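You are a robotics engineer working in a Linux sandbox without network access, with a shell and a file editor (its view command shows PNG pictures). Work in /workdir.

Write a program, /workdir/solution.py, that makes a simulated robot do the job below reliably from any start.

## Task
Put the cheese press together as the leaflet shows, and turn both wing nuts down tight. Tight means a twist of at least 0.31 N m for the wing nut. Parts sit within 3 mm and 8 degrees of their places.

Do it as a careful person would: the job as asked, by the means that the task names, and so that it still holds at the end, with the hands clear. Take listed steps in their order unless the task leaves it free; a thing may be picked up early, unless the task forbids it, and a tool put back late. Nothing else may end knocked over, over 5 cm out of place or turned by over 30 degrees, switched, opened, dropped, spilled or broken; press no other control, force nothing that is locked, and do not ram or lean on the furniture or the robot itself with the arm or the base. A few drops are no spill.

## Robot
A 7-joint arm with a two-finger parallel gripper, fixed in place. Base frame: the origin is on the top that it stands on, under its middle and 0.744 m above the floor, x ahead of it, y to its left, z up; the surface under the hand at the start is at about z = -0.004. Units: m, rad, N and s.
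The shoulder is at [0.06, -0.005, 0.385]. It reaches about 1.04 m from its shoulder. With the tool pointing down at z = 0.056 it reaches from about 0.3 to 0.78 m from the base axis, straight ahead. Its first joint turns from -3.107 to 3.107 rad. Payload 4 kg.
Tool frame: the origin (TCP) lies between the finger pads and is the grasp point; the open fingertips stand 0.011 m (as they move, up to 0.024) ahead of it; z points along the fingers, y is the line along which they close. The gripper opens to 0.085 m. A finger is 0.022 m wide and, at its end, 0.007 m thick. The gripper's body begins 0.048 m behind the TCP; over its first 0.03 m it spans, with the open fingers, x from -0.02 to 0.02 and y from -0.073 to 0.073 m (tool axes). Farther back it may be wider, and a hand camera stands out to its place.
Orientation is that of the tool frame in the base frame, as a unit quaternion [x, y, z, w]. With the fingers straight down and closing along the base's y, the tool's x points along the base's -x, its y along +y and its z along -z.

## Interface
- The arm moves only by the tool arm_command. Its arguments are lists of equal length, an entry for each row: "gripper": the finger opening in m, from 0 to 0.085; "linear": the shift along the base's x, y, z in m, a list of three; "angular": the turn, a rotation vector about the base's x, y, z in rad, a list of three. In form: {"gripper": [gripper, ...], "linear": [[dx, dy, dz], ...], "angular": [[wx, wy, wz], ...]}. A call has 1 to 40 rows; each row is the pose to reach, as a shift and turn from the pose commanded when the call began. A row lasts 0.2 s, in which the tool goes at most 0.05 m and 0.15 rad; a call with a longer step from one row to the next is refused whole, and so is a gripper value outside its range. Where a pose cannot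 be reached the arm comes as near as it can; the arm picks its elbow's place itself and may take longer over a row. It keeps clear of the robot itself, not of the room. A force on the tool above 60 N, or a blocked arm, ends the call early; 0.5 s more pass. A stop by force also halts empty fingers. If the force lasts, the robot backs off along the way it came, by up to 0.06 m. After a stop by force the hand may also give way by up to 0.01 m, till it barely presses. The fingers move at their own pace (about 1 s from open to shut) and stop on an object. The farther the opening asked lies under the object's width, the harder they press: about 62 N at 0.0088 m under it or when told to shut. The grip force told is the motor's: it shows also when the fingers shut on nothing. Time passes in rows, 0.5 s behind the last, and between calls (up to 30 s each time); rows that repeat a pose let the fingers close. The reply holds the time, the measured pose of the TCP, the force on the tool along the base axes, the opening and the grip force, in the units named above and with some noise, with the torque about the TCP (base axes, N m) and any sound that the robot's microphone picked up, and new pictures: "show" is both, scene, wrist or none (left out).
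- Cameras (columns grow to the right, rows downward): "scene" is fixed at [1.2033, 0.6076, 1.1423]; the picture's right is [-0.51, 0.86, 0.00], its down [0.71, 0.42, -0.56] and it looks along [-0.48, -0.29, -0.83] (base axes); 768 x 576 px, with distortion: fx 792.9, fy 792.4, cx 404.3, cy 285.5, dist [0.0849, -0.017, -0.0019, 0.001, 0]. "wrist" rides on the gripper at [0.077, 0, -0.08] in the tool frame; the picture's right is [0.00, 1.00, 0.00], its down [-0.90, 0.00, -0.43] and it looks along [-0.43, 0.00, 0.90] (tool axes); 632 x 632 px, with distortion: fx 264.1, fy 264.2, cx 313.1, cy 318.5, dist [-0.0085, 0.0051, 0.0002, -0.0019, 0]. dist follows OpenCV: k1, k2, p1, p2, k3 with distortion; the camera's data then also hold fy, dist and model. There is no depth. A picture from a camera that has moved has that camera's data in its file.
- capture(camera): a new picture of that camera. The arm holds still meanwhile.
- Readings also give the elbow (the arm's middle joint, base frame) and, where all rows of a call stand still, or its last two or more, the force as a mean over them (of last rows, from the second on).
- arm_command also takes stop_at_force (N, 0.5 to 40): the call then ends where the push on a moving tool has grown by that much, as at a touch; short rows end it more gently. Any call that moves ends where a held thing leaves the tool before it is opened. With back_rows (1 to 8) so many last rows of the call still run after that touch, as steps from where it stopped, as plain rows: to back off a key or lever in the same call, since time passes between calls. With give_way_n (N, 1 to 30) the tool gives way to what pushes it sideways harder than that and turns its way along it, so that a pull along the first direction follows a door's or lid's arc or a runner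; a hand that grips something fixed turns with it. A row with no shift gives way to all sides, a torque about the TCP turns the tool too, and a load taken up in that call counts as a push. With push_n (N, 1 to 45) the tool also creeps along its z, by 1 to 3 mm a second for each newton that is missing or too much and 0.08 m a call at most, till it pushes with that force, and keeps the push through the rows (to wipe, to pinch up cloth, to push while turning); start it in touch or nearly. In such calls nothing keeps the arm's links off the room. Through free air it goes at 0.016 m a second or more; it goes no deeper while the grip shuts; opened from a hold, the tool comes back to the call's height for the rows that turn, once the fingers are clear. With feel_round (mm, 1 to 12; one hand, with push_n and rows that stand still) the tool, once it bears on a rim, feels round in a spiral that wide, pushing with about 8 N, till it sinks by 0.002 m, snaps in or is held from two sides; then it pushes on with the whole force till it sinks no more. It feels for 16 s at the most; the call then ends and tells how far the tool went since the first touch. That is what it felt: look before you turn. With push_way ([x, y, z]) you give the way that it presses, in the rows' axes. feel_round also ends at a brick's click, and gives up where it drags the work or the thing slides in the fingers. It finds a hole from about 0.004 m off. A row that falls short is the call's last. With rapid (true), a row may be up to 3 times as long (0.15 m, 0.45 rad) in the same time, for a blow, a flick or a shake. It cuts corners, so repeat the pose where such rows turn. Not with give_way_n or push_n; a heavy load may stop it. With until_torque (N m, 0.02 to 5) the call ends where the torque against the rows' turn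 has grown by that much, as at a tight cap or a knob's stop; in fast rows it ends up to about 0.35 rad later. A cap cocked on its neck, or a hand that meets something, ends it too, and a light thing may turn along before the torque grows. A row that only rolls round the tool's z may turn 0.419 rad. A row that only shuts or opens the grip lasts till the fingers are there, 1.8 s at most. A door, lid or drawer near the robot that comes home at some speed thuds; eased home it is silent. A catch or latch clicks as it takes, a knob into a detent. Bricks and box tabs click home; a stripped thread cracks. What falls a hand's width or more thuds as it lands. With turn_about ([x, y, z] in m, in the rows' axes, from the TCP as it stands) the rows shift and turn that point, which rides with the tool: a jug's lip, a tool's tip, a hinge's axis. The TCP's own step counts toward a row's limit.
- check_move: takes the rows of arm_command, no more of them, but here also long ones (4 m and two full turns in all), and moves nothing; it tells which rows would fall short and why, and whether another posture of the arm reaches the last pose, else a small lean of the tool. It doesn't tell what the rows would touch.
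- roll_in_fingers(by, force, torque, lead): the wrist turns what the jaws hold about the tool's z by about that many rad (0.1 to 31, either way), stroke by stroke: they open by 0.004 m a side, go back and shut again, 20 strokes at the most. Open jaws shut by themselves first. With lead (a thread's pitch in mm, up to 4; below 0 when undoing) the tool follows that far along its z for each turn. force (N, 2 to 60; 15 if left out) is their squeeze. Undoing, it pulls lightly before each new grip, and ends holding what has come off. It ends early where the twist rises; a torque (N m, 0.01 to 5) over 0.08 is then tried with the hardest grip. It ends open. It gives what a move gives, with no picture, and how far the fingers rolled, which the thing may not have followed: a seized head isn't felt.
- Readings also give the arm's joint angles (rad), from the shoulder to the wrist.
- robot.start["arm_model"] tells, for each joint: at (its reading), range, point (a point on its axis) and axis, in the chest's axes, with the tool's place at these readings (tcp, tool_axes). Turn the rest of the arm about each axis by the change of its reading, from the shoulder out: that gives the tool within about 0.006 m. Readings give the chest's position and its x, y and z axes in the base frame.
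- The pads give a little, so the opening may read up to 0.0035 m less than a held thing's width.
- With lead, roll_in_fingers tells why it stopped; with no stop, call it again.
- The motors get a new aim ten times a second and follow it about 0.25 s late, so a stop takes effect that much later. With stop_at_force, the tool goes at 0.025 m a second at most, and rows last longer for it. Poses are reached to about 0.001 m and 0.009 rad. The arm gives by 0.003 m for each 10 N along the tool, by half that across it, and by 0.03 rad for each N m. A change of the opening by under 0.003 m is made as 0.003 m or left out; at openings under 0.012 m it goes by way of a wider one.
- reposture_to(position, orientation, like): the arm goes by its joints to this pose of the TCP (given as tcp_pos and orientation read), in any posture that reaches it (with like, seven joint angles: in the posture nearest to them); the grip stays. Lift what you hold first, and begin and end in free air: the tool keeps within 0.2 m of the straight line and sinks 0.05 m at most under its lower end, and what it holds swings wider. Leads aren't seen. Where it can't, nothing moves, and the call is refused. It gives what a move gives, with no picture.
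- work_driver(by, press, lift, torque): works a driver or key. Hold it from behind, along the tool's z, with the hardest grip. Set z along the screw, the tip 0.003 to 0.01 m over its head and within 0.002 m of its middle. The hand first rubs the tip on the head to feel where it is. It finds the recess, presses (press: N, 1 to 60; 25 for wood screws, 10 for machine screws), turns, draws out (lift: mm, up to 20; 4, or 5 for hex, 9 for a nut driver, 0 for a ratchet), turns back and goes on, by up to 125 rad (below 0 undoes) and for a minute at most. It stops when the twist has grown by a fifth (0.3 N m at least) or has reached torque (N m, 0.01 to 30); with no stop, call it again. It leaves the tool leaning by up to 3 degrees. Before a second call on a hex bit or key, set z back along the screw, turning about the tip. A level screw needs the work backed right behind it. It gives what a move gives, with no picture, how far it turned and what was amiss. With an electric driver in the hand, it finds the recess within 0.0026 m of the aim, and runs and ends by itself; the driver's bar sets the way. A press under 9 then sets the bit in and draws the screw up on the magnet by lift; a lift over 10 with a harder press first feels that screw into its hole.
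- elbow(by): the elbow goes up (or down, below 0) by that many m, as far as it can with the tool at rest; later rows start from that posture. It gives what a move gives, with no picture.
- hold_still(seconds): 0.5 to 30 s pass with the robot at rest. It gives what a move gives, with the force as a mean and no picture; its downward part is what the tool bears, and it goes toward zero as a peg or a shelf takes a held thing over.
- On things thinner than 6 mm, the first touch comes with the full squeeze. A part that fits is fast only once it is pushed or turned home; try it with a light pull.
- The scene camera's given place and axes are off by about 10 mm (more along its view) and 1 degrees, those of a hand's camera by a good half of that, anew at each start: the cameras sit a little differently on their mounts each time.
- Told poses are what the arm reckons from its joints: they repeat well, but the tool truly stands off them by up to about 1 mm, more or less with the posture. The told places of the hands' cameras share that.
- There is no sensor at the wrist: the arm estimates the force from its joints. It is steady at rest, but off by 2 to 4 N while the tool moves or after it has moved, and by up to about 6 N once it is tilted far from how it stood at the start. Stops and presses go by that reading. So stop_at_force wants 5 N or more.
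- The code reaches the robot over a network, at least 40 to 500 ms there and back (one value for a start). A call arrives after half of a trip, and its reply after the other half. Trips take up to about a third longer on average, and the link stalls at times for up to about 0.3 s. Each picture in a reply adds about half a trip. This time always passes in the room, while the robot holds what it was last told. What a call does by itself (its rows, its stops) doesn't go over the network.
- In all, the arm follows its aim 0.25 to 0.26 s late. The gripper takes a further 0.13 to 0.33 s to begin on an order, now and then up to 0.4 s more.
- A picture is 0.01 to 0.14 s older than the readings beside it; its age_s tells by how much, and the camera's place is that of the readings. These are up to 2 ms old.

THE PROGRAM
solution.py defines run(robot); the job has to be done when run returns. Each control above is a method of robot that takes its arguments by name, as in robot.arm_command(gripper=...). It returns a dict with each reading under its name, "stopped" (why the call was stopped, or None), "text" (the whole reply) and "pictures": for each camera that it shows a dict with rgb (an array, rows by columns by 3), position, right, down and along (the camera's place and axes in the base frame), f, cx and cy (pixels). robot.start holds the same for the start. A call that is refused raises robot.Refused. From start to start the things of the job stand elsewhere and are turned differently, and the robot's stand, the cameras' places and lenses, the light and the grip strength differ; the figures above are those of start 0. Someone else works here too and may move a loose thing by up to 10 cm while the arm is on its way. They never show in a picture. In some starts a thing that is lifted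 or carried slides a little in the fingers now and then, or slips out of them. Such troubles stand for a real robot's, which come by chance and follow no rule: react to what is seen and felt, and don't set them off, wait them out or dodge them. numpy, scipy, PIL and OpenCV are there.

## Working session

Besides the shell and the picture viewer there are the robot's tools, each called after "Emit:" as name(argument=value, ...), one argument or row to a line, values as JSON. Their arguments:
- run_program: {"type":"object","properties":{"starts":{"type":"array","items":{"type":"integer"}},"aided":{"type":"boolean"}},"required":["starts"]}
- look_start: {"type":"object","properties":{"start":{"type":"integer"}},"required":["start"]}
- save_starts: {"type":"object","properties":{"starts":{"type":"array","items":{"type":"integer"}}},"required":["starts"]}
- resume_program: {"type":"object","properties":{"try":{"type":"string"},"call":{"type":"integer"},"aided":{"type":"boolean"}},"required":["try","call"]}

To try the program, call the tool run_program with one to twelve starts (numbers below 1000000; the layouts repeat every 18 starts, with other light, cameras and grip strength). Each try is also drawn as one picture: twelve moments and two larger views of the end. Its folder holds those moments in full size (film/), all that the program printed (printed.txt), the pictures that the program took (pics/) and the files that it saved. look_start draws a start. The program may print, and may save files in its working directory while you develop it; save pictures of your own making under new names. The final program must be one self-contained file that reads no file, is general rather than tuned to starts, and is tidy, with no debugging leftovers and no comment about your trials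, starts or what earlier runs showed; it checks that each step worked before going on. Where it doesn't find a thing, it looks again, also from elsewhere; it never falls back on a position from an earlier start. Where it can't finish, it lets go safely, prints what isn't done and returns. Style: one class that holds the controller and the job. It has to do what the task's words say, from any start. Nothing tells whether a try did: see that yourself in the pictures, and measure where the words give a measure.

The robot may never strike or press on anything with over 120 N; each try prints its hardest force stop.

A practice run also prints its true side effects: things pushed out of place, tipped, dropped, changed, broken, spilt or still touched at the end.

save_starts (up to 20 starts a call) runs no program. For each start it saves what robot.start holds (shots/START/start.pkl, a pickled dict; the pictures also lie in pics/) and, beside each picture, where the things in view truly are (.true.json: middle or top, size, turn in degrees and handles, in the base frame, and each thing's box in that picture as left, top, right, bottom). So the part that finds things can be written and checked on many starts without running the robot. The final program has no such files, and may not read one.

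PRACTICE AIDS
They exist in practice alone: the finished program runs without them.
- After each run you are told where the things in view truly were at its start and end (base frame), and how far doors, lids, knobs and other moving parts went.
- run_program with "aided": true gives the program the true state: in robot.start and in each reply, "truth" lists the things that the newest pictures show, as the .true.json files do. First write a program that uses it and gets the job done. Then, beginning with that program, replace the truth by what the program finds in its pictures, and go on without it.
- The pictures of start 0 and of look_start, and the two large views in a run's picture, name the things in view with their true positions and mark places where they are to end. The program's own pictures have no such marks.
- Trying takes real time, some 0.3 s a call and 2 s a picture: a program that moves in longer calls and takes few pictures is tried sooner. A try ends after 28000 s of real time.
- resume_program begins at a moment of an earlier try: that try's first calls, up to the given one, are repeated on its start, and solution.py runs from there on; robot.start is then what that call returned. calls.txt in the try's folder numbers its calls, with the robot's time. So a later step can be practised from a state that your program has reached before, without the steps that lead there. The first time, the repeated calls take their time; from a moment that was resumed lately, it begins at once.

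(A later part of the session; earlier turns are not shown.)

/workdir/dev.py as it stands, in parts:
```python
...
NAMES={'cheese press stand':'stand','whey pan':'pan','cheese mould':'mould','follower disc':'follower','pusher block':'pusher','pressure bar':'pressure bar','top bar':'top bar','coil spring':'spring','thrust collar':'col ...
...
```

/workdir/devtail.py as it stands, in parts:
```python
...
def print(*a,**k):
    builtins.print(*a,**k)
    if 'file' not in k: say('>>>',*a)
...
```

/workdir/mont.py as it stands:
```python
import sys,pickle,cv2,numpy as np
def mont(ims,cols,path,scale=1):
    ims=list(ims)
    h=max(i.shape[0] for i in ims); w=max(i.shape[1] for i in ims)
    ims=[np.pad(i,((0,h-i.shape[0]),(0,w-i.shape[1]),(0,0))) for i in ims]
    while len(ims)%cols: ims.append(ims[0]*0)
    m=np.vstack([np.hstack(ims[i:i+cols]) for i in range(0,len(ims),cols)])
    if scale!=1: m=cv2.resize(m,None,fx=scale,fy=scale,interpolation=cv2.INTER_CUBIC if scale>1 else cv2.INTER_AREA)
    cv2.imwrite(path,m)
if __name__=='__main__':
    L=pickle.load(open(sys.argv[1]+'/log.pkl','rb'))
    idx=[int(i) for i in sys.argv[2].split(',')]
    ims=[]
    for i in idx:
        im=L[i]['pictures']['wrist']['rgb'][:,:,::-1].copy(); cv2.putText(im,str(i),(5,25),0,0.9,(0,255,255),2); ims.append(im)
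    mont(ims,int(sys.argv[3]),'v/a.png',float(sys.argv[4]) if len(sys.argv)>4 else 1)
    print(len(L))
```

```bash
cd /workdir && grep -E "=====|found|pick |drag|lowered|middle|!" runs/035_start40/log.txt | cut -c1-130 | awk '/middle at/{m++; next} {if(m) print "   middle x"m; m=0; print}'
```

```text
[37] found pan [439.8 369.8   7.5] yaw 0 tilt 0 sc 0.61 (err [-0.2  0.8  1.5] yaw -141 tilt 0)
[43] found collar [440.2 369.8   5.9] yaw 0 tilt 0 sc 0.62 (err [0.2 0.8 0.9] yaw 129 tilt 0)
[43]   pick direct True lean 0 skew 0 yaw 75 p [ 0.   0.  25.5]
[63] found pan [440.  369.9   7.5] yaw 0 tilt 0 sc 0.61 (err [0.  0.9 1.5] yaw -141 tilt 0)
[63] ===== ('pan', 0) t 133.9
[69] found pan [440.1 369.9   7.5] yaw 0 tilt 0 sc 0.61 (err [0.1 0.9 1.5] yaw -141 tilt 0)
[69]   pick direct True lean 0 skew 0 yaw 45 p [-42.9  42.9  34.9]
[84]   lowered: off [ 0.5  0.1 -0.4]
[88] ===== ('mould', 0) t 181.9
[94] found mould [527.7 260.5  32.6] yaw 0 tilt 0 sc 0.65 (err [-0.3  0.5  0.6] yaw 39 tilt 0)
[94]   pick direct True lean 0 skew 0 yaw 30 p [-23.6  40.9  71.2]
[112]   lowered: off [-0.   0.5 -0.1]
[115] ===== ('follower', 0) t 232.5
[122] found follower [608.7 351.5  23.4] yaw 0 tilt 0 sc 0.70 (err [-0.3  0.5  1.4] yaw -141 tilt 0)
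[122]   pick direct True lean 0 skew 0 yaw -15 p [ 0.   0.  54.2]
[137]   lowered: off [ 0.6  0.1 -0.4]
[141] ===== ('pusher', 0) t 285.0
[148] found pusher [530.6 416.5  40.9] yaw 0 tilt 0 sc 0.63 (err [-0.4  0.5  0.9] yaw -141 tilt 0)
[148]   pick direct True lean 0 skew 0 yaw 45 p [ 0.   0.  72.9]
[162]   lowered: off [-0.1 -0.3 -0.1]
[165] ===== ('pressure bar', 0) t 337.9
[171] found pressure bar [607.5 518.2   6.5] yaw 131 tilt 0 sc 0.72 (err [-0.5  0.2  1.5] yaw -49 tilt 0)
[171]   pick direct False lean 0 skew 9 yaw 131 p [76.7  2.7 27.1]
[191] found pressure bar [374.6 425.3   6.5] yaw 0 tilt 0 sc 0.63 (err [-0.4  0.3  1.5] yaw -180 tilt 0)
[191]   pick direct True lean 0 skew 0 yaw 0 p [ 0.   0.  24.7]
   middle x1
[218]   lowered: off [ 0.3  0.7 -0.9]
[221] ===== ('spring', 1) t 453.4
[227] found spring [593.3 435.7  17.2] yaw 0 tilt 0 sc 0.75 (err [-0.7  0.7  1.2] yaw -18 tilt 0)
[227]   pick direct True lean 0 skew 0 yaw 60 p [ 0.   0.  40.6]
[241]   lowered: off [ 0.4 -0.3 -2.6]
[244] ===== ('spring', -1) t 499.4
[250] found spring [555.5 492.7  17.2] yaw 0 tilt 0 sc 0.71 (err [-0.5 -0.3  1.2] yaw 11 tilt 0)
[250]   pick direct True lean 0 skew 0 yaw 15 p [ 0.   0.  40.6]
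[265]   lowered: off [-0.2  0.1 -2.9]
[268] ===== ('top bar', 0) t 549.8
[274] found top bar [718.9 274.9   2.5] yaw 55 tilt 0 sc 0.74 (err [-0.1 -0.1  0.5] yaw 55 tilt 0)
[274]   pick direct True lean 8 skew 0 yaw 55 p [-2.9 -0.  26.6]
[290]   lowered: off [ 0.   0.4 -1. ]
[293] ===== ('collar', 1) t 599.9
[299] found collar [424.6 500.    2. ] yaw 22 tilt 0 sc 0.72 (err [-0.4 -0.   1. ] yaw 151 tilt 0)
[299]   pick direct True lean 0 skew 0 yaw 60 p [ 0.   0.  25.5]
[314]   lowered: off [ 0.3  0.  -2.2]
[317] ===== ('collar', -1) t 642.6
[324] found collar [519.  551.9   2. ] yaw 0 tilt 0 sc 0.75 (err [-0.  -0.1  1. ] yaw -117 tilt 0)
[324]   pick direct True lean -8 skew 0 yaw -75 p [ 0.8 -2.9 26.8]
[340]   lowered: off [ 0.1  0.4 -0.1]
[343] ===== ('nut', 1) t 695.4
[350] found nut [563.3 391.6   9.3] yaw 39 tilt 0 sc 0.58 (err [-0.7  0.6  1.3] yaw -141 tilt 0)
[350]   pick direct True lean 0 skew 0 yaw -51 p [ 0.   0.  26.8]
[374] ===== ('nut', -1) t 765.8
[381] found nut [623.  285.5   9.3] yaw 39 tilt 0 sc 0.60 (err [0.  0.5 1.3] yaw 39 tilt 0)
[381]   pick direct True lean 0 skew 0 yaw -51 p [ 0.   0.  26.8]
```

```bash
cd /workdir && sed -n '/^\[381\]/,$p' runs/035_start40/log.txt | cut -c1-150; sed -n '/^\[375\]/,$p' runs/035_start52/log.txt | cut -c1-150
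```

```text
[381] found nut [623.  285.5   9.3] yaw 39 tilt 0 sc 0.60 (err [0.  0.5 1.3] yaw 39 tilt 0)
[381]   pick direct True lean 0 skew 0 yaw -51 p [ 0.   0.  26.8]
[389]   held w 44.9 (45.0) hold [-0.   0.1 27.1] q [ 0.53  1.16  0.15  1.09 -0.18  0.9  -1.26]
[392]   aim [240.8 151.6 223.3] stand [312.4 209. ] 38.71 deg sc 0.59 q [-0.32  0.19 -1.13  2.33  0.26  0.74  2.3 ]
[395]   aim [240.9 151.7 223.3] stand [312.4 209.2] 38.73 deg sc 0.59 q [-0.19  0.26 -1.04  2.37  0.38  0.66  2.16]
[403]   seated True sc 0.61 [ 0.5 -0.8  4.2] (err [-0.4  0.8 -2.2] yaw 41 tilt 0)
[406]   straddle nut [240.8 151.2 211.4] yaw 41 tilt 0 sc 0.61 (err [-0.2  0.2  1.4] yaw 41 tilt 0)
[429]   stroke True depth 5.81 w 0.0449 q [-0.19  0.37 -1.09  2.39  0.56  0.65  0.66]
[435]   straddle nut [383.6 267.  211.4] yaw 39 tilt 0 sc 0.64 (err [-0.4 -0.   1.4] yaw -141 tilt 0)
[470]   stroke True depth 8.65 w 0.0449 q [ 0.66  0.5  -0.04  1.87  0.04  0.77 -1.22]
[474]   straddle nut [383.5 266.8 203.4] yaw 67 tilt 0 sc 0.59 (err [-0.5 -0.2 -0.6] yaw 68 tilt 0)
[480]   stroke True depth 8.69 w 0.0179 q [ 0.46  0.52 -0.32  1.86  0.23  0.8  -0.34]
[498]   twist 0.58
[503]   straddle nut [241.4 150.6 204.6] yaw 42 tilt 0 sc 0.63 (err [ 0.4 -1.4 -2.4] yaw -138 tilt 0)
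[506]   stroke True depth 5.82 w 0.0449 q [ 0.09  0.25 -0.7   2.41  0.3   0.56  1.22]
[510]   straddle nut [241.3 151.2 206.2] yaw 42 tilt 0 sc 0.56 (err [ 0.3 -0.8 -0.8] yaw -137 tilt 0)
[516]   stroke True depth 5.85 w 0.0179 q [ 0.49  0.18 -0.24  2.41  0.09  0.56 -0.61]
[554]   straddle nut [241.8 151.9 208. ] yaw 31 tilt 0 sc 0.52 (err [ 0.8 -0.1  1. ] yaw -149 tilt 0)
[560]   stroke True depth 5.87 w 0.0179 q [ 0.52  0.17 -0.19  2.4   0.06  0.57 -0.78]
[598]   straddle nut [241.  151.7 207.5] yaw 18 tilt 0 sc 0.52 (err [ 0.  -0.3  0.5] yaw -161 tilt 0)
[604]   stroke True depth 5.89 w 0.0179 q [ 0.57  0.17 -0.15  2.41  0.05  0.57 -0.98]
[658]   straddle nut [240.8 151.7 206.8] yaw 9 tilt 0 sc 0.58 (err [-0.2 -0.3 -0.2] yaw -171 tilt 0)
[664]   stroke True depth 5.92 w 0.0179 q [-0.    0.26 -0.83  2.39  0.35  0.61  1.66]
[742]   straddle nut [240.1 152.7 207.6] yaw -1 tilt 0 sc 0.58 (err [-0.9  0.7  0.6] yaw 180 tilt 1)
[748]   stroke True depth 5.93 w 0.0175 q [ 0.03  0.24 -0.79  2.4   0.32  0.6   1.54]
[806]   twist 0.46
[811]   straddle nut [385.8 267.7 207.3] yaw 25 tilt 0 sc 0.58 (err [0.8 0.7 2.3] yaw -155 tilt 0)
[817]   stroke False depth 8.88 w 0.0175 q [ 0.75  0.49  0.1   1.86 -0.06  0.8  -1.43]
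[821]   straddle nut [384.7 267.2 203.7] yaw 159 tilt 0 sc 0.63 (err [-0.3  0.2 -0.3] yaw 160 tilt 0)
[824]   stroke True depth 9.28 w 0.0449 q [ 0.71  0.5   0.04  1.88 -0.02  0.76 -1.15]
[828]   straddle nut [383.8 267.  203.1] yaw 66 tilt 0 sc 0.58 (err [-1.2  0.  -0.9] yaw 66 tilt 0)
[834]   stroke True depth 9.31 w 0.0183 q [ 0.51  0.51 -0.25  1.87  0.17  0.77 -0.28]
[852]   twist 0.61
[857]   straddle nut [238.8 153.4 209.9] yaw 174 tilt 0 sc 0.56 (err [-2.2  1.4  2.9] yaw 173 tilt 1)
[863]   stroke True depth 5.94 w 0.0175 q [ 0.05  0.23 -0.74  2.39  0.27  0.6   1.53]
[908]   straddle nut [239.2 153.8 208.7] yaw 169 tilt 0 sc 0.56 (err [-1.8  0.8  1.7] yaw 170 tilt 1)
[914]   stroke True depth 5.94 w 0.0175 q [ 0.08  0.23 -0.72  2.39  0.27  0.6   1.47]
[996]   straddle nut [239.6 154.2 208.2] yaw 164 tilt 0 sc 0.55 (err [-1.4  1.2  1.2] yaw 164 tilt 1)
[1002]   stroke True depth 5.96 w 0.0175 q [ 0.12  0.22 -0.68  2.39  0.26  0.6   1.33]
[1057]   twist 0.56
[1058] >>> The press is put together, and both wing nuts are tight.
[1058] end t 1714.3 real 3023
[375] found nut [617.9 517.5  -1.9] yaw 25 tilt 119 sc 0.65 (err [ 0.9 -0.5  0.1] yaw 25 tilt 119)
[375]   drag [0.649 0.534 0.02 ] lean 30 0.012206460245532916 [-0.036 -0.017  0.   ]
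[394] found nut [593.7 512.4  -1.9] yaw 18 tilt 119 sc 0.63 (err [ 0.7 -0.6  0.1] yaw 18 tilt 119)
[394]   pick direct True lean 50 skew -0 yaw 108 p [-0.  20.6 15.6]
[405]   held w 43.3 (43.2) hold [ 0.  21.5 15.5] q [ 0.35  1.5  -0.21  0.73 -0.8   1.04  1.98]
[405]   set down nut [477.1 395.    4.9] yaw 22 tilt 29 sc 0.00
[417] found nut [474.1 401.8   2.1] yaw 23 tilt 0 sc 0.58 (err [ 0.1 -0.2  0.1] yaw 22 tilt 0)
[417]   pick direct True lean 0 skew 0 yaw 113 p [ 0.   0.  26.9]
[424]   held w 42.8 (43.2) hold [-0.  -0.3 27.1] q [ 0.89  1.08  0.23  1.35 -0.31  0.74  1.42]
[426]   aim [242.  200.7 208.5] stand [305.8 260.9] 43.24 deg sc 0.57 q [ 0.77  0.18 -0.07  2.28  0.03  0.68  2.51]
[431]   aim [242.2 200.9 208.5] stand [306.1 261.1] 43.18 deg sc 0.58 q [ 0.81  0.23 -0.03  2.33  0.01  0.58  2.53]
[440]   seated True sc 0.60 [-0.7 -0.4  2.9] (err [ 0.8  0.9 -3.4] yaw -133 tilt 0)
[443]   straddle nut [240.8 200.7 194.7] yaw 48 tilt 0 sc 0.59 (err [-0.2  0.7 -1.3] yaw -133 tilt 0)
[476]   straddle nut [370.  320.7 195.5] yaw 47 tilt 0 sc 0.62 (err [ 1.  -0.3 -0.5] yaw 46 tilt 0)
[495]   stroke True depth 5.51 w 0.0428 q [ 1.12  0.59  0.47  1.82 -0.35  0.82 -0.3 ]
[499]   straddle nut [368.6 320.9 191.4] yaw 101 tilt 0 sc 0.56 (err [-0.4 -0.1 -1.6] yaw -79 tilt 0)
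[505]   stroke True depth 5.59 w 0.0176 q [ 0.97  0.56  0.24  1.8  -0.18  0.79  0.34]
[543]   straddle nut [369.8 321.5 192.9] yaw 76 tilt 0 sc 0.50 (err [ 0.8  0.5 -0.1] yaw -104 tilt 0)
[549]   stroke True depth 5.60 w 0.0172 q [ 0.99  0.56  0.28  1.8  -0.21  0.8   0.19]
[587]   straddle nut [371.1 322.  193.8] yaw 70 tilt 0 sc 0.55 (err [2.1 1.  1.8] yaw -109 tilt 0)
[593]   stroke True depth 5.62 w 0.0172 q [ 1.    0.56  0.29  1.8  -0.22  0.8   0.12]
[639]   straddle nut [370.5 321.7 193.2] yaw 60 tilt 0 sc 0.56 (err [0.5 0.7 1.2] yaw -119 tilt 0)
[645]   stroke True depth 5.63 w 0.0172 q [ 1.03  0.57  0.33  1.8  -0.24  0.81 -0.03]
[711]   straddle nut [369.8 321.3 192.2] yaw 51 tilt 0 sc 0.58 (err [-0.2  0.3  0.2] yaw -129 tilt 0)
[717]   stroke True depth 5.65 w 0.0172 q [ 1.06  0.57  0.37  1.81 -0.27  0.81 -0.18]
[764]   straddle nut [370.  321.3 192.3] yaw 49 tilt 0 sc 0.55 (err [-0.   0.3  0.3] yaw -131 tilt 0)
[770]   stroke True depth 5.66 w 0.0172 q [ 1.05  0.57  0.37  1.81 -0.28  0.81 -0.21]
[861]   twist 0.48
[866]   straddle nut [242.2 200.4 189.5] yaw 49 tilt 0 sc 0.60 (err [ 1.2 -0.6 -1.5] yaw 49 tilt 0)
[873]   stroke True depth 8.06 w 0.0384 q [ 0.84  0.29  0.02  2.36 -0.01  0.5   1.27]
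[877]   straddle nut [241.8 200.7 189.6] yaw 73 tilt 0 sc 0.59 (err [ 0.8 -0.3 -0.4] yaw -107 tilt 0)
[883]   stroke True depth 8.09 w 0.0172 q [ 1.16  0.28  0.39  2.35 -0.21  0.54  0.1 ]
[908]   straddle nut [241.2 201.1 190.1] yaw 70 tilt 0 sc 0.54 (err [0.2 0.1 0.1] yaw -110 tilt 0)
[914]   stroke True depth 8.11 w 0.0172 q [ 1.15  0.28  0.39  2.35 -0.21  0.54  0.09]
[937]   twist 0.63
[942]   straddle nut [369.4 321.3 190.9] yaw 42 tilt 0 sc 0.61 (err [-0.6  0.3 -1.1] yaw -138 tilt 1)
[948]   stroke True depth 5.68 w 0.0176 q [ 1.11  0.59  0.46  1.81 -0.35  0.82 -0.28]
[1026]   twist 0.45
[1027] >>> The press is put together, and both wing nuts are tight.
[1027] end t 1778.1 real 2866
```

```bash
cd /workdir && cat > tw.sh <<'E'
tw () { awk -v a=$2 -v b=$3 '$1>=a && $1<=b' runs/$1/dev_calls.txt | python3 -c "
import sys,re
for l in sys.stdin:
    m=re.match(r'(\d+) (\w+) (\d+) .*? t ([\d.]+) \[(.*?)\] F \[(.*?)\] T \[(.*?)\] w ([\d.]+) ([\d.]+) q \[(.*?)\](.*)',l)
    print(m[1],m[3],'z',m[5].split(',')[2],'F',m[6],'Tz',m[7].split(',')[2],'w',m[8],'q7',m[10].split()[6],m[11].strip()[:20])
"; }
E
. ./tw.sh; tw 035_start40 594 662
```

```text
594 1 z  0.225 F -2.21, 0.41, -0.66 Tz  0.04 w 0.0558 q7 -0.97 
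595 1 z  0.225 F -2.22, 0.4, -0.65 Tz  0.05 w 0.0558 q7 -0.97 
597 2 z  0.2251 F -2.1, 1.2, -2.0 Tz  -0.03 w 0.0558 q7 -0.88 
598 1 z  0.2251 F -2.2, 1.3, -2.1 Tz  -0.01 w 0.0558 q7 -0.88 
599 1 z  0.2251 F -2.17, 1.23, -2.05 Tz  -0.03 w 0.0558 q7 -0.88 
600 1 z  0.2251 F -2.16, 1.23, -2.06 Tz  -0.03 w 0.0558 q7 -0.88 
601 1 z  0.2251 F -2.14, 1.23, -2.06 Tz  -0.03 w 0.0558 q7 -0.88 
602 1 z  0.2251 F -2.15, 1.22, -2.07 Tz  -0.02 w 0.0558 q7 -0.88 
603 2 z  0.2251 F -2.04, 2.47, -1.78 Tz  0.13 w 0.0179 q7 -0.88 
604 40 z  0.2251 F -0.4, 1.8, -1.9 Tz  -0.03 w 0.0179 q7 -0.98 stopped in row 8: th
605 1 z  0.2251 F -3.1, -0.9, 15.7 Tz  0.01 w 0.0179 q7 -0.98 
606 2 z  0.2251 F -2.5, -1.7, 16.1 Tz  0.15 w 0.0179 q7 -0.98 
607 2 z  0.2251 F -2.6, -1.4, 15.4 Tz  0.18 w 0.0179 q7 -0.98 
608 2 z  0.2251 F -2.4, -1.5, 15.1 Tz  0.38 w 0.0179 q7 -0.99 
609 2 z  0.2251 F -2.7, -1.2, 14.8 Tz  0.56 w 0.0179 q7 -1. 
610 1 z  0.2251 F -2.63, -1.44, 15.49 Tz  0.26 w 0.0179 q7 -1. 
611 1 z  0.2251 F -2.76, -1.27, 15.46 Tz  0.32 w 0.0179 q7 -1. 
612 1 z  0.2251 F -2.88, -1.14, 15.45 Tz  0.17 w 0.0179 q7 -1. 
613 1 z  0.2251 F -2.95, -1.07, 15.41 Tz  0.31 w 0.0179 q7 -1. 
614 2 z  0.2251 F -2.6, -1.5, 15.8 Tz  0.32 w 0.0179 q7 -1.01 
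615 2 z  0.2251 F -2.6, -1.5, 15.6 Tz  0.4 w 0.0179 q7 -1.02 
616 2 z  0.2251 F -3.1, -0.8, 15.0 Tz  0.5 w 0.0179 q7 -1.02 
617 2 z  0.2251 F -3.1, -0.9, 14.8 Tz  0.47 w 0.0179 q7 -1.03 
618 2 z  0.2251 F -3.0, -0.8, 14.9 Tz  0.43 w 0.0179 q7 -1.04 
619 2 z  0.2251 F -4.1, -0.8, 16.2 Tz  0.51 w 0.0179 q7 -1.04 
620 2 z  0.2251 F -3.9, -0.1, 14.6 Tz  0.6 w 0.0179 q7 -1.05 
621 1 z  0.2251 F -3.35, -0.76, 15.37 Tz  0.33 w 0.0179 q7 -1.06 
622 1 z  0.2251 F -3.4, -0.65, 15.34 Tz  0.31 w 0.0179 q7 -1.06 
623 1 z  0.2251 F -3.48, -0.57, 15.33 Tz  0.38 w 0.0179 q7 -1.06 
624 1 z  0.2251 F -3.51, -0.55, 15.33 Tz  0.34 w 0.0179 q7 -1.06 
625 2 z  0.2251 F -3.9, -0.4, 15.4 Tz  0.36 w 0.0179 q7 -1.06 
626 2 z  0.2251 F -3.6, -0.6, 14.9 Tz  0.5 w 0.0179 q7 -1.07 
627 2 z  0.2251 F -3.6, -0.8, 15.5 Tz  0.52 w 0.0179 q7 -1.08 
628 2 z  0.2251 F -4.1, -0.1, 14.3 Tz  0.52 w 0.0179 q7 -1.08 
629 2 z  0.2251 F -2.5, -1.1, 14.5 Tz  0.56 w 0.0179 q7 -1.09 
630 1 z  0.2251 F -2.65, -1.25, 15.24 Tz  0.37 w 0.0179 q7 -1.1 
631 1 z  0.2251 F -2.72, -1.11, 15.22 Tz  0.41 w 0.0179 q7 -1.1 
632 1 z  0.2251 F -2.78, -1.03, 15.24 Tz  0.21 w 0.0179 q7 -1.1 
633 1 z  0.2251 F -2.81, -0.99, 15.22 Tz  0.26 w 0.0179 q7 -1.1 
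634 2 z  0.2251 F -3.8, 0.5, 15.2 Tz  0.46 w 0.0179 q7 -1.1 
635 2 z  0.2251 F -2.1, -1.7, 15.5 Tz  0.32 w 0.0179 q7 -1.11 
636 2 z  0.2251 F -3.6, -0.3, 14.0 Tz  0.52 w 0.0179 q7 -1.11 
637 2 z  0.2251 F -2.2, -1.8, 15.5 Tz  0.44 w 0.0179 q7 -1.12 
638 2 z  0.2251 F -4.2, 0.5, 15.9 Tz  0.48 w 0.0179 q7 -1.12 
639 2 z  0.2251 F -3.0, -1.6, 15.8 Tz  0.47 w 0.0179 q7 -1.14 
640 2 z  0.2251 F -4.1, -0.5, 15.3 Tz  0.62 w 0.0179 q7 -1.14 
641 1 z  0.2251 F -3.99, -0.45, 15.02 Tz  0.54 w 0.0179 q7 -1.15 
642 1 z  0.2251 F -4.1, -0.27, 15.02 Tz  0.36 w 0.0179 q7 -1.15 
643 1 z  0.2251 F -4.13, -0.24, 15.03 Tz  0.25 w 0.0179 q7 -1.15 
644 1 z  0.2251 F -4.13, -0.19, 15.01 Tz  0.41 w 0.0179 q7 -1.15 
645 2 z  0.2251 F -4.0, -0.3, 15.3 Tz  0.21 w 0.0179 q7 -1.15 
646 2 z  0.2251 F -3.3, -0.8, 15.4 Tz  0.44 w 0.0179 q7 -1.16 
647 1 z  0.2251 F -3.45, -0.71, 15.28 Tz  0.37 w 0.0179 q7 -1.16 
648 1 z  0.2251 F -3.49, -0.59, 15.27 Tz  0.29 w 0.0179 q7 -1.16 
649 1 z  0.2251 F -3.56, -0.49, 15.23 Tz  0.37 w 0.0179 q7 -1.16 
650 1 z  0.2251 F -3.57, -0.43, 15.24 Tz  0.39 w 0.0179 q7 -1.16 
651 2 z  0.2251 F -1.46, 1.26, -2.41 Tz  0.01 w 0.0558 q7 -1.16 
652 1 z  0.2251 F -1.47, 1.12, -2.53 Tz  0.01 w 0.0558 q7 -1.16 
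653 1 z  0.2251 F -1.46, 1.11, -2.55 Tz  0.02 w 0.0558 q7 -1.16 
654 1 z  0.2251 F -1.47, 1.11, -2.53 Tz  0.02 w 0.0558 q7 -1.16 
655 1 z  0.2251 F -1.46, 1.11, -2.54 Tz  0.02 w 0.0558 q7 -1.16 
657 31 z  0.225 F -1.7, 2.1, -1.4 Tz  -0.09 w 0.0558 q7 1.75 
658 1 z  0.225 F -2.0, 2.0, -1.0 Tz  -0.09 w 0.0558 q7 1.74 
659 1 z  0.2249 F -1.99, 1.93, -1.07 Tz  -0.1 w 0.0558 q7 1.74 
660 1 z  0.225 F -1.99, 1.92, -1.06 Tz  -0.09 w 0.0558 q7 1.74 
661 1 z  0.225 F -1.99, 1.94, -1.09 Tz  -0.09 w 0.0558 q7 1.74 
662 1 z  0.225 F -1.97, 1.93, -1.08 Tz  -0.09 w 0.0558 q7 1.74 
```

```bash
cd /workdir && cat > s33.py <<'E'
import pickle,sys
from dev import NAMES
W=pickle.load(open(f'runs/{sys.argv[1]}/views.pkl','rb'))
print([o for o in W[-1]['truth'] if 'nut' in o['name']][0])
for w in W:
    if w['who'] in('straddle',) or w['who']=='insert' and len(w['fitted'])>8:
        print(w['n'],' '.join('%s %s y%d t%d |'%(NAMES[o['name']][:3],[round(c*1000) for c in o['centre']],o['yaw'],o['tilt']) for o in sorted(w['truth'],key=lambda o:(o['name'],o['centre'][0])) if NAMES[o['name']] in('nut','collar','top bar','pressure bar','stand')))
E
python3 s33.py 035_start40; python3 s33.py 035_start52;python3 s33.py 035_start38;  . ./tw.sh; tw 035_start40 420 431;  tw 035_start40 503 530
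```

```text
{'name': 'wing nut', 'centre': [0.241, 0.153, 0.207], 'size': [0.045, 0.019, 0.023], 'yaw': 164.0, 'tilt': 1, 'foot_top_z': [0.195, 0.219]}
343 sta [313, 209, 99] y-141 t0 | pre [312, 209, 129] y-141 t1 | col [241, 152, 191] y-3 t1 | col [384, 266, 189] y138 t1 | top [312, 209, 181] y38 t1 | nut [564, 391, 8] y-141 t0 | nut [623, 285, 8] y39 t0 |
374 sta [313, 209, 99] y-141 t0 | pre [312, 209, 129] y-141 t1 | col [241, 152, 191] y-3 t1 | col [384, 266, 189] y138 t1 | top [312, 209, 181] y38 t1 | nut [384, 267, 210] y-141 t0 | nut [623, 285, 8] y39 t0 |
403 sta [312, 209, 99] y-141 t0 | pre [312, 209, 129] y-141 t1 | col [241, 152, 191] y-3 t1 | col [384, 266, 189] y138 t1 | top [312, 209, 181] y38 t1 | nut [241, 151, 210] y41 t0 | nut [384, 267, 210] y-141 t0 |
404 sta [312, 209, 99] y-141 t0 | pre [312, 209, 129] y-141 t1 | col [241, 152, 191] y-3 t1 | col [384, 266, 189] y138 t1 | top [312, 209, 181] y38 t1 | nut [241, 151, 210] y41 t0 | nut [384, 267, 210] y-141 t0 |
433 sta [312, 209, 99] y-141 t0 | pre [312, 209, 128] y-141 t0 | col [240, 152, 191] y-3 t0 | col [384, 266, 191] y137 t0 | top [312, 209, 182] y38 t0 | nut [241, 151, 207] y-151 t0 | nut [384, 267, 210] y-141 t0 |
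472 sta [312, 209, 99] y-141 t0 | pre [312, 209, 128] y-141 t1 | col [240, 152, 191] y-3 t1 | col [384, 267, 188] y138 t1 | top [312, 209, 180] y39 t1 | nut [241, 152, 207] y-145 t0 | nut [384, 267, 204] y68 t0 |
501 sta [312, 209, 99] y-141 t0 | pre [312, 209, 128] y-141 t1 | col [240, 152, 191] y-3 t1 | col [384, 267, 188] y138 t1 | top [312, 209, 180] y39 t1 | nut [241, 152, 207] y-138 t0 | nut [384, 267, 204] y72 t0 |
508 sta [312, 209, 99] y-141 t0 | pre [312, 209, 128] y-141 t1 | col [240, 152, 191] y-3 t1 | col [384, 267, 188] y138 t1 | top [312, 209, 180] y39 t1 | nut [241, 152, 207] y-137 t0 | nut [384, 267, 204] y79 t0 |
552 sta [313, 209, 99] y-141 t0 | pre [312, 209, 128] y-142 t1 | col [241, 152, 191] y-3 t1 | col [384, 266, 188] y138 t1 | top [312, 209, 180] y38 t1 | nut [241, 152, 207] y-149 t0 | nut [384, 267, 204] y175 t0 |
596 sta [313, 209, 99] y-141 t0 | pre [312, 209, 128] y-142 t1 | col [240, 152, 191] y-3 t1 | col [384, 266, 188] y138 t1 | top [312, 209, 180] y38 t1 | nut [241, 152, 207] y-161 t0 | nut [384, 267, 205] y-155 t0 |
656 sta [313, 209, 99] y-141 t0 | pre [312, 209, 128] y-142 t1 | col [240, 152, 191] y-3 t1 | col [384, 266, 189] y138 t1 | top [312, 209, 180] y38 t1 | nut [241, 152, 207] y-171 t0 | nut [385, 267, 205] y-155 t0 |
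740 sta [313, 209, 99] y-141 t0 | pre [312, 209, 128] y-142 t1 | col [240, 153, 191] y-3 t1 | col [385, 266, 189] y138 t1 | top [312, 209, 180] y38 t1 | nut [241, 152, 207] y180 t1 | nut [385, 267, 205] y-155 t0 |
809 sta [313, 209, 99] y-142 t0 | pre [312, 209, 128] y-142 t1 | col [240, 153, 191] y-3 t1 | col [385, 266, 189] y137 t1 | top [312, 209, 180] y38 t1 | nut [241, 152, 207] y173 t1 | nut [385, 267, 205] y-155 t0 |
819 sta [313, 210, 99] y-142 t0 | pre [312, 209, 128] y-142 t1 | col [240, 153, 191] y-3 t1 | col [385, 266, 188] y138 t1 | top [312, 209, 180] y38 t1 | nut [241, 152, 207] y173 t1 | nut [385, 267, 204] y160 t0 |
826 sta [313, 210, 99] y-142 t0 | pre [312, 209, 128] y-141 t1 | col [241, 153, 191] y-3 t1 | col [384, 267, 188] y138 t1 | top [312, 210, 180] y38 t1 | nut [241, 152, 207] y173 t1 | nut [385, 267, 204] y66 t0 |
855 sta [313, 210, 99] y-142 t0 | pre [312, 209, 128] y-141 t1 | col [241, 153, 191] y-3 t1 | col [384, 267, 188] y138 t1 | top [312, 210, 180] y38 t1 | nut [241, 152, 207] y173 t1 | nut [385, 267, 204] y64 t0 |
906 sta [313, 210, 99] y-142 t0 | pre [312, 209, 128] y-142 t1 | col [240, 153, 191] y-3 t1 | col [384, 267, 188] y138 t1 | top [312, 210, 180] y38 t1 | nut [241, 153, 207] y170 t1 | nut [385, 267, 204] y64 t0 |
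994 sta [313, 210, 99] y-142 t0 | pre [312, 209, 128] y-142 t1 | col [240, 154, 191] y-3 t1 | col [385, 267, 188] y138 t1 | top [312, 210, 180] y38 t1 | nut [241, 153, 207] y164 t1 | nut [385, 267, 204] y64 t0 |
{'name': 'wing nut', 'centre': [0.37, 0.321, 0.192], 'size': [0.043, 0.019, 0.022], 'yaw': -138.0, 'tilt': 1, 'foot_top_z': [0.181, 0.204]}
341 sta [305, 261, 90] y-137 t0 | pre [305, 260, 117] y-137 t0 | col [241, 201, 176] y17 t0 | col [369, 321, 176] y177 t0 | top [305, 261, 167] y-137 t0 | nut [609, 361, 2] y43 t0 | nut [617, 518, -2] y25 t119 |
369 sta [305, 261, 90] y-137 t0 | pre [305, 260, 117] y-137 t0 | col [241, 201, 176] y17 t0 | col [370, 321, 176] y177 t0 | top [305, 261, 167] y-137 t0 | nut [369, 321, 196] y46 t0 | nut [617, 518, -2] y25 t119 |
440 sta [305, 261, 90] y-137 t0 | pre [305, 260, 117] y-137 t0 | col [242, 200, 176] y18 t0 | col [370, 321, 176] y177 t0 | top [306, 261, 167] y-137 t0 | nut [241, 200, 196] y-133 t0 | nut [369, 321, 196] y47 t0 |
441 sta [305, 261, 90] y-137 t0 | pre [305, 260, 117] y-137 t0 | col [242, 200, 176] y18 t0 | col [370, 321, 176] y177 t0 | top [306, 261, 167] y-137 t0 | nut [241, 200, 196] y-133 t0 | nut [369, 321, 196] y47 t0 |
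474 sta [305, 261, 90] y-137 t0 | pre [305, 260, 117] y-137 t1 | col [241, 200, 176] y17 t0 | col [369, 320, 177] y177 t1 | top [305, 260, 168] y-137 t1 | nut [241, 200, 191] y48 t0 | nut [369, 321, 196] y46 t0 |
497 sta [305, 261, 90] y-137 t0 | pre [305, 260, 117] y-137 t1 | col [241, 200, 176] y17 t0 | col [369, 320, 177] y177 t0 | top [305, 260, 168] y-137 t1 | nut [241, 200, 191] y48 t0 | nut [369, 321, 193] y-79 t0 |
541 sta [305, 261, 90] y-137 t0 | pre [305, 261, 117] y-137 t1 | col [241, 200, 176] y17 t0 | col [369, 320, 177] y177 t0 | top [305, 260, 168] y-137 t1 | nut [241, 200, 191] y48 t0 | nut [369, 321, 193] y-104 t0 |
585 sta [305, 261, 90] y-137 t0 | pre [305, 261, 117] y-137 t1 | col [241, 200, 176] y17 t0 | col [369, 320, 177] y177 t0 | top [305, 260, 168] y-137 t1 | nut [241, 200, 191] y48 t0 | nut [369, 321, 192] y-109 t0 |
637 sta [305, 261, 90] y-137 t0 | pre [305, 261, 117] y-137 t1 | col [241, 200, 176] y17 t0 | col [370, 320, 177] y177 t1 | top [305, 260, 168] y-137 t1 | nut [241, 201, 191] y48 t0 | nut [370, 321, 192] y-119 t0 |
709 sta [305, 261, 90] y-137 t0 | pre [305, 261, 117] y-137 t1 | col [241, 200, 176] y17 t1 | col [370, 320, 177] y177 t1 | top [305, 260, 168] y-137 t1 | nut [241, 201, 191] y49 t0 | nut [370, 321, 192] y-129 t0 |
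762 sta [305, 261, 90] y-137 t0 | pre [305, 261, 117] y-137 t1 | col [241, 200, 176] y17 t1 | col [370, 320, 177] y177 t1 | top [305, 261, 168] y-137 t1 | nut [241, 201, 191] y49 t0 | nut [370, 321, 192] y-131 t0 |
864 sta [305, 261, 90] y-137 t0 | pre [305, 261, 117] y-137 t1 | col [241, 201, 176] y16 t1 | col [370, 321, 177] y176 t1 | top [305, 261, 168] y-138 t1 | nut [241, 201, 191] y49 t0 | nut [370, 321, 192] y-140 t1 |
875 sta [306, 261, 90] y-137 t0 | pre [306, 261, 117] y-137 t1 | col [241, 200, 175] y17 t1 | col [370, 320, 177] y177 t1 | top [305, 261, 167] y-137 t1 | nut [241, 201, 190] y-107 t0 | nut [370, 321, 192] y-139 t1 |
906 sta [306, 261, 90] y-137 t0 | pre [306, 261, 117] y-137 t1 | col [241, 200, 175] y17 t1 | col [370, 320, 177] y177 t1 | top [305, 261, 167] y-137 t1 | nut [241, 201, 190] y-110 t0 | nut [370, 321, 192] y-139 t1 |
940 sta [306, 261, 90] y-137 t0 | pre [306, 261, 117] y-137 t1 | col [241, 200, 175] y17 t1 | col [370, 320, 177] y177 t1 | top [306, 261, 167] y-137 t1 | nut [241, 201, 190] y-110 t0 | nut [370, 321, 192] y-138 t1 |
{'name': 'wing nut', 'centre': [0.302, 0.041, 0.196], 'size': [0.043, 0.018, 0.022], 'yaw': 34.0, 'tilt': 0, 'foot_top_z': [0.184, 0.207]}
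315 sta [358, 109, 95] y-130 t0 | pre [358, 109, 123] y-130 t0 | col [302, 42, 181] y153 t0 | col [415, 176, 181] y174 t0 | top [359, 109, 173] y50 t0 | nut [506, 191, 4] y-14 t119 | nut [648, 244, 8] y50 t0 |
394 sta [358, 109, 95] y-130 t0 | pre [358, 109, 123] y-130 t0 | col [302, 42, 181] y153 t0 | col [415, 177, 181] y174 t0 | top [359, 109, 173] y50 t0 | nut [414, 176, 201] y-154 t0 | nut [648, 244, 8] y50 t0 |
422 sta [358, 109, 95] y-130 t0 | pre [358, 109, 123] y-130 t0 | col [302, 41, 181] y153 t0 | col [415, 176, 181] y174 t0 | top [359, 109, 173] y50 t0 | nut [301, 41, 201] y10 t0 | nut [414, 176, 201] y-154 t0 |
423 sta [358, 109, 95] y-130 t0 | pre [358, 109, 123] y-130 t0 | col [302, 41, 181] y153 t0 | col [415, 176, 181] y174 t0 | top [359, 109, 173] y50 t0 | nut [301, 41, 201] y10 t0 | nut [414, 176, 201] y-154 t0 |
458 sta [358, 108, 95] y-130 t0 | pre [358, 108, 123] y-130 t0 | col [302, 40, 181] y153 t0 | col [414, 176, 182] y175 t0 | top [358, 108, 173] y50 t0 | nut [302, 41, 196] y-171 t0 | nut [414, 176, 201] y-154 t0 |
493 sta [358, 108, 95] y-130 t0 | pre [358, 108, 122] y-130 t0 | col [302, 41, 181] y153 t0 | col [414, 177, 180] y175 t0 | top [358, 109, 172] y50 t0 | nut [302, 41, 196] y-170 t0 | nut [414, 176, 196] y-111 t0 |
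523 sta [358, 108, 95] y-130 t0 | pre [358, 108, 122] y-130 t0 | col [302, 41, 181] y153 t0 | col [414, 177, 180] y174 t0 | top [358, 109, 172] y51 t0 | nut [302, 41, 196] y-170 t0 | nut [414, 176, 196] y-113 t0 |
530 sta [358, 108, 95] y-130 t0 | pre [358, 108, 122] y-130 t0 | col [301, 40, 180] y153 t0 | col [414, 176, 180] y174 t0 | top [358, 108, 172] y50 t0 | nut [302, 41, 196] y35 t0 | nut [414, 176, 196] y-113 t0 |
566 sta [358, 108, 95] y-130 t0 | pre [358, 108, 122] y-130 t0 | col [302, 40, 180] y153 t0 | col [414, 176, 180] y174 t0 | top [358, 108, 172] y50 t0 | nut [302, 41, 196] y34 t0 | nut [414, 176, 196] y-113 t0 |
420 2 z  0.2241 F -1.95, 0.92, -1.1 Tz  0.02 w 0.0449 q7 0.86 
421 40 z  0.2236 F -4.0, 0.3, 7.6 Tz  0.12 w 0.0449 q7 -1.69 
422 2 z  0.2235 F -2.73, 2.07, -1.82 Tz  0.09 w 0.055 q7 -1.69 
423 15 z  0.2237 F -3.2, -1.3, -1.8 Tz  0.0 w 0.055 q7 0.92 
424 2 z  0.2237 F -3.93, -1.8, -1.92 Tz  0.06 w 0.0449 q7 0.92 
425 40 z  0.2228 F -3.5, -1.5, 7.1 Tz  0.2 w 0.0449 q7 -1.69 
426 2 z  0.2227 F -2.3, 0.44, -1.94 Tz  0.07 w 0.055 q7 -1.69 
427 15 z  0.2224 F -2.8, -0.2, 0.4 Tz  0.02 w 0.055 q7 0.86 
428 2 z  0.2225 F -3.79, -0.08, 0.62 Tz  0.08 w 0.0449 q7 0.86 
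429 40 z  0.2215 F -3.6, 0.2, -0.6 Tz  -0.2 w 0.0449 q7 0.66 stopped in row 5: th
430 2 z  0.2215 F -3.04, 0.74, -2.11 Tz  -0.01 w 0.0558 q7 0.67 
431 2 z  0.2622 F -1.1, 1.3, -3.6 Tz  0.0 w 0.0558 q7 0.87 
503 9 z  0.219 F -1.7, 0.5, -0.8 Tz  0.05 w 0.055 q7 1.26 
504 1 z  0.2195 F -1.64, 0.51, -0.91 Tz  0.06 w 0.055 q7 1.26 
505 2 z  0.2197 F -1.53, 0.6, -0.6 Tz  0.07 w 0.0449 q7 1.26 
506 40 z  0.2189 F -0.9, 2.6, -1.8 Tz  -0.26 w 0.0449 q7 1.22 stopped in row 3: th
507 2 z  0.2188 F -1.84, 2.38, -1.85 Tz  0.03 w 0.0558 q7 1.22 
509 19 z  0.2242 F -0.9, 1.5, -0.9 Tz  0.11 w 0.0558 q7 -0.48 
510 1 z  0.2228 F -1.2, 1.4, -0.3 Tz  0.05 w 0.0558 q7 -0.5 
511 1 z  0.2229 F -1.26, 1.32, -0.37 Tz  0.05 w 0.0558 q7 -0.5 
512 1 z  0.2229 F -1.26, 1.34, -0.38 Tz  0.05 w 0.0558 q7 -0.5 
513 1 z  0.2229 F -1.26, 1.31, -0.38 Tz  0.05 w 0.0558 q7 -0.5 
514 1 z  0.2229 F -1.27, 1.29, -0.39 Tz  0.05 w 0.0558 q7 -0.5 
515 2 z  0.2238 F -1.55, 1.67, -0.51 Tz  -0.02 w 0.0183 q7 -0.51 
516 40 z  0.2238 F -2.4, 0.0, -0.1 Tz  0.05 w 0.0179 q7 -0.61 stopped in row 8: th
517 1 z  0.2238 F -4.2, -2.6, 16.7 Tz  0.05 w 0.0179 q7 -0.61 
518 2 z  0.2238 F -4.2, -2.8, 17.3 Tz  0.23 w 0.0179 q7 -0.61 
519 2 z  0.2238 F -4.2, -2.9, 17.3 Tz  0.27 w 0.0179 q7 -0.62 
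520 2 z  0.2238 F -4.3, -2.7, 18.1 Tz  0.35 w 0.0179 q7 -0.63 
521 2 z  0.2238 F -4.2, -2.6, 17.5 Tz  0.25 w 0.0179 q7 -0.63 
522 2 z  0.2238 F -3.8, -2.4, 16.4 Tz  0.37 w 0.0179 q7 -0.64 
523 2 z  0.2238 F -4.0, -2.3, 17.5 Tz  0.34 w 0.0179 q7 -0.65 
524 2 z  0.2238 F -3.5, -2.4, 16.9 Tz  0.34 w 0.0179 q7 -0.66 
525 2 z  0.2238 F -4.3, -2.4, 18.7 Tz  0.17 w 0.0179 q7 -0.66 
526 2 z  0.2238 F -4.3, -2.6, 18.0 Tz  0.35 w 0.0179 q7 -0.67 
527 2 z  0.2238 F -4.2, -2.5, 17.4 Tz  0.4 w 0.0179 q7 -0.68 
528 2 z  0.2238 F -3.9, -3.0, 18.1 Tz  0.18 w 0.0179 q7 -0.69 
529 2 z  0.2238 F -4.0, -3.3, 17.9 Tz  0.38 w 0.0179 q7 -0.69 
530 2 z  0.2238 F -4.2, -2.5, 18.3 Tz  0.38 w 0.0179 q7 -0.7 
```

```bash
cd /workdir && . ./tw.sh; tw 035_start38 483 521 | awk '$2!=1'; echo; tw 035_start40 462 499 | awk '$2!=1'; echo; tw 035_start52 484 540 | awk '$2!=1'; grep -h "^49[15] " runs/035_start52/calls.txt runs/035_start38/calls.txt | cut -c1-300
```

```text
483 40 z  0.2142 F -1.5, -2.1, 5.5 Tz  -0.04 w 0.0428 q7 -1.25 
484 2 z  0.2142 F -0.91, 0.84, -1.24 Tz  -0.07 w 0.0535 q7 -1.25 
485 15 z  0.2146 F 1.2, 1.0, -2.2 Tz  -0.03 w 0.0535 q7 1.29 
486 2 z  0.2146 F 1.24, 1.09, -1.88 Tz  -0.03 w 0.0428 q7 1.28 
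487 40 z  0.2136 F -1.8, -2.1, 5.0 Tz  -0.05 w 0.0428 q7 -1.26 
488 2 z  0.2135 F -1.47, 1.15, -1.76 Tz  -0.08 w 0.0535 q7 -1.26 
489 15 z  0.2135 F -1.3, 0.1, -2.0 Tz  -0.01 w 0.0535 q7 1.28 
490 2 z  0.2136 F -1.17, 0.18, -1.86 Tz  -0.01 w 0.0428 q7 1.28 
491 40 z  0.2125 F -2.3, -0.3, -2.5 Tz  0.0 w 0.0428 q7 -0.73 stopped in row 34: t
492 2 z  0.2125 F -2.05, -0.2, -2.27 Tz  -0.03 w 0.0532 q7 -0.74 
494 13 z  0.213 F -0.7, -0.8, -2.4 Tz  -0.12 w 0.0532 q7 0.23 
500 2 z  0.2141 F -0.53, -1.38, -2.29 Tz  -0.12 w 0.0173 q7 0.24 
501 40 z  0.2141 F -0.6, -1.7, -2.7 Tz  -0.07 w 0.0173 q7 0.18 stopped in row 7: th
503 2 z  0.2141 F -3.8, -3.6, 10.8 Tz  0.09 w 0.0173 q7 0.18 
504 2 z  0.2141 F -3.7, -3.7, 10.7 Tz  0.31 w 0.0173 q7 0.17 
505 2 z  0.2141 F -3.8, -3.8, 10.8 Tz  0.35 w 0.0173 q7 0.17 
506 2 z  0.2141 F -3.6, -3.8, 10.8 Tz  0.41 w 0.0173 q7 0.16 
507 2 z  0.2141 F -3.6, -3.7, 10.8 Tz  0.51 w 0.0173 q7 0.16 
516 2 z  0.2141 F -0.86, -1.31, -2.4 Tz  -0.12 w 0.0527 q7 0.16 
521 2 z  0.2539 F -0.3, 0.4, -2.2 Tz  -0.06 w 0.0527 q7 0.14 

462 40 z  0.2221 F -1.3, -1.5, 4.4 Tz  0.01 w 0.0449 q7 -1.57 
463 2 z  0.222 F -1.86, -0.02, -1.91 Tz  -0.02 w 0.055 q7 -1.57 
464 15 z  0.2214 F -0.1, 2.0, -1.1 Tz  -0.04 w 0.055 q7 1. 
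465 2 z  0.2217 F 0.75, 2.14, -1.48 Tz  -0.04 w 0.0449 q7 1. 
466 40 z  0.2207 F -0.7, 0.9, 6.6 Tz  0.04 w 0.0449 q7 -1.56 
467 2 z  0.2207 F -1.68, 1.43, 0.31 Tz  0.01 w 0.055 q7 -1.56 
468 15 z  0.2202 F -4.0, 3.3, -2.5 Tz  -0.05 w 0.055 q7 1.01 
469 2 z  0.2202 F -4.04, 3.07, -2.2 Tz  -0.03 w 0.0449 q7 1.01 
470 40 z  0.2191 F -1.6, 0.9, -3.0 Tz  -0.02 w 0.0449 q7 -1.22 stopped in row 37: t
471 2 z  0.2191 F -2.21, 0.93, -2.87 Tz  0.0 w 0.0558 q7 -1.22 
473 13 z  0.2205 F -1.5, 0.1, -2.6 Tz  0.09 w 0.0558 q7 -0.21 
479 2 z  0.2218 F -0.07, -0.23, -2.2 Tz  0.11 w 0.0179 q7 -0.21 
480 40 z  0.2218 F -2.2, 0.0, 0.0 Tz  0.04 w 0.0179 q7 -0.34 stopped in row 11: t
482 2 z  0.2218 F -4.9, -2.7, 13.0 Tz  0.34 w 0.0179 q7 -0.34 
483 2 z  0.2218 F -4.9, -2.5, 12.9 Tz  0.24 w 0.0179 q7 -0.34 
484 2 z  0.2218 F -4.6, -2.8, 13.0 Tz  0.52 w 0.0179 q7 -0.34 
485 2 z  0.2218 F -4.4, -2.7, 12.6 Tz  0.66 w 0.0179 q7 -0.34 
494 2 z  0.2218 F -2.7, 0.52, -0.29 Tz  0.04 w 0.055 q7 -0.35 
499 2 z  0.2623 F -2.5, 1.3, -3.1 Tz  -0.03 w 0.055 q7 -0.33 

484 2 z  0.2101 F -0.76, 3.2, 1.17 Tz  0.09 w 0.0536 q7 -1.08 
485 15 z  0.2099 F -0.6, 1.6, 0.0 Tz  0.12 w 0.0536 q7 1.48 
486 2 z  0.2101 F -1.08, 0.96, 0.53 Tz  0.12 w 0.0428 q7 1.47 
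487 40 z  0.2091 F -1.5, 2.5, 6.9 Tz  0.08 w 0.0428 q7 -1.06 
488 2 z  0.209 F 0.33, 1.23, 1.03 Tz  0.03 w 0.0536 q7 -1.06 
489 15 z  0.2089 F 0.2, 0.9, 1.3 Tz  -0.06 w 0.0536 q7 1.49 
490 2 z  0.2091 F 0.11, 1.43, 1.78 Tz  -0.02 w 0.0428 q7 1.49 
491 40 z  0.2084 F -3.3, 2.9, 6.4 Tz  0.02 w 0.0428 q7 -1.06 
492 2 z  0.2084 F -1.85, 1.94, 0.39 Tz  -0.01 w 0.0536 q7 -1.06 
493 15 z  0.2075 F -0.1, 0.9, 0.4 Tz  0.14 w 0.0536 q7 1.48 
494 2 z  0.2088 F -1.32, 1.05, 0.95 Tz  0.09 w 0.0428 q7 1.48 
495 40 z  0.2081 F -1.7, 1.5, -0.2 Tz  0.05 w 0.0428 q7 -0.3 stopped in row 29: t
496 2 z  0.2081 F -1.51, 1.72, -0.82 Tz  0.14 w 0.0536 q7 -0.3 
498 12 z  0.2095 F -0.9, 2.1, 0.7 Tz  0.13 w 0.0536 q7 0.62 
504 2 z  0.2097 F 0.29, 1.19, 0.56 Tz  0.02 w 0.0176 q7 0.62 
505 40 z  0.2097 F 0.1, 1.8, 0.9 Tz  0.09 w 0.0176 q7 0.34 stopped in row 19: t
507 2 z  0.2097 F -2.2, -0.9, 12.7 Tz  0.22 w 0.0176 q7 0.34 
508 2 z  0.2097 F -2.1, -0.9, 12.7 Tz  0.26 w 0.0176 q7 0.34 
509 2 z  0.2097 F -2.4, -1.3, 13.7 Tz  0.36 w 0.0176 q7 0.33 
510 2 z  0.2097 F -2.3, -1.2, 13.6 Tz  0.27 w 0.0176 q7 0.33 
511 2 z  0.2097 F -1.6, -1.3, 13.3 Tz  0.33 w 0.0176 q7 0.32 
512 2 z  0.2097 F -1.8, -1.4, 13.4 Tz  0.31 w 0.0176 q7 0.31 
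513 2 z  0.2097 F -1.7, -1.1, 12.8 Tz  0.25 w 0.0176 q7 0.31 
514 2 z  0.2097 F -2.0, -1.5, 13.8 Tz  0.31 w 0.0176 q7 0.3 
515 2 z  0.2096 F -2.1, -1.8, 15.0 Tz  0.4 w 0.0176 q7 0.29 
516 2 z  0.2096 F -2.0, -1.5, 14.6 Tz  0.22 w 0.0176 q7 0.29 
517 2 z  0.2096 F -2.2, -1.0, 14.9 Tz  0.31 w 0.0176 q7 0.28 
518 2 z  0.2096 F -2.2, -1.1, 15.0 Tz  0.35 w 0.0176 q7 0.27 
519 2 z  0.2096 F -2.3, -1.7, 14.1 Tz  0.39 w 0.0176 q7 0.27 
520 2 z  0.2096 F -2.4, -1.5, 14.0 Tz  0.35 w 0.0176 q7 0.26 
521 2 z  0.2096 F -2.3, -1.3, 14.0 Tz  0.35 w 0.0176 q7 0.26 
522 2 z  0.2096 F -2.1, -1.6, 14.4 Tz  0.4 w 0.0176 q7 0.25 
523 2 z  0.2096 F -2.3, -1.5, 14.6 Tz  0.29 w 0.0176 q7 0.24 
524 2 z  0.2096 F -2.4, -1.6, 14.8 Tz  0.38 w 0.0176 q7 0.24 
525 2 z  0.2096 F -2.2, -1.4, 14.4 Tz  0.36 w 0.0176 q7 0.23 
526 2 z  0.2096 F -2.4, -1.5, 14.8 Tz  0.37 w 0.0176 q7 0.23 
527 2 z  0.2096 F -2.9, -1.7, 13.8 Tz  0.36 w 0.0176 q7 0.22 
528 2 z  0.2096 F -2.4, -0.9, 13.6 Tz  0.4 w 0.0176 q7 0.22 
529 2 z  0.2096 F -2.1, -1.3, 14.3 Tz  0.41 w 0.0176 q7 0.21 
530 2 z  0.2096 F -2.1, -1.5, 14.4 Tz  0.42 w 0.0176 q7 0.2 
531 2 z  0.2096 F -2.1, -1.6, 14.3 Tz  0.4 w 0.0176 q7 0.2 
536 2 z  0.2095 F -0.49, 1.5, 1.78 Tz  0.06 w 0.0531 q7 0.19 
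491 1182.8 s arm_command
495 1197.4 s arm_command
491 1141.4 s arm_command
495 1148.4 s arm_command
```

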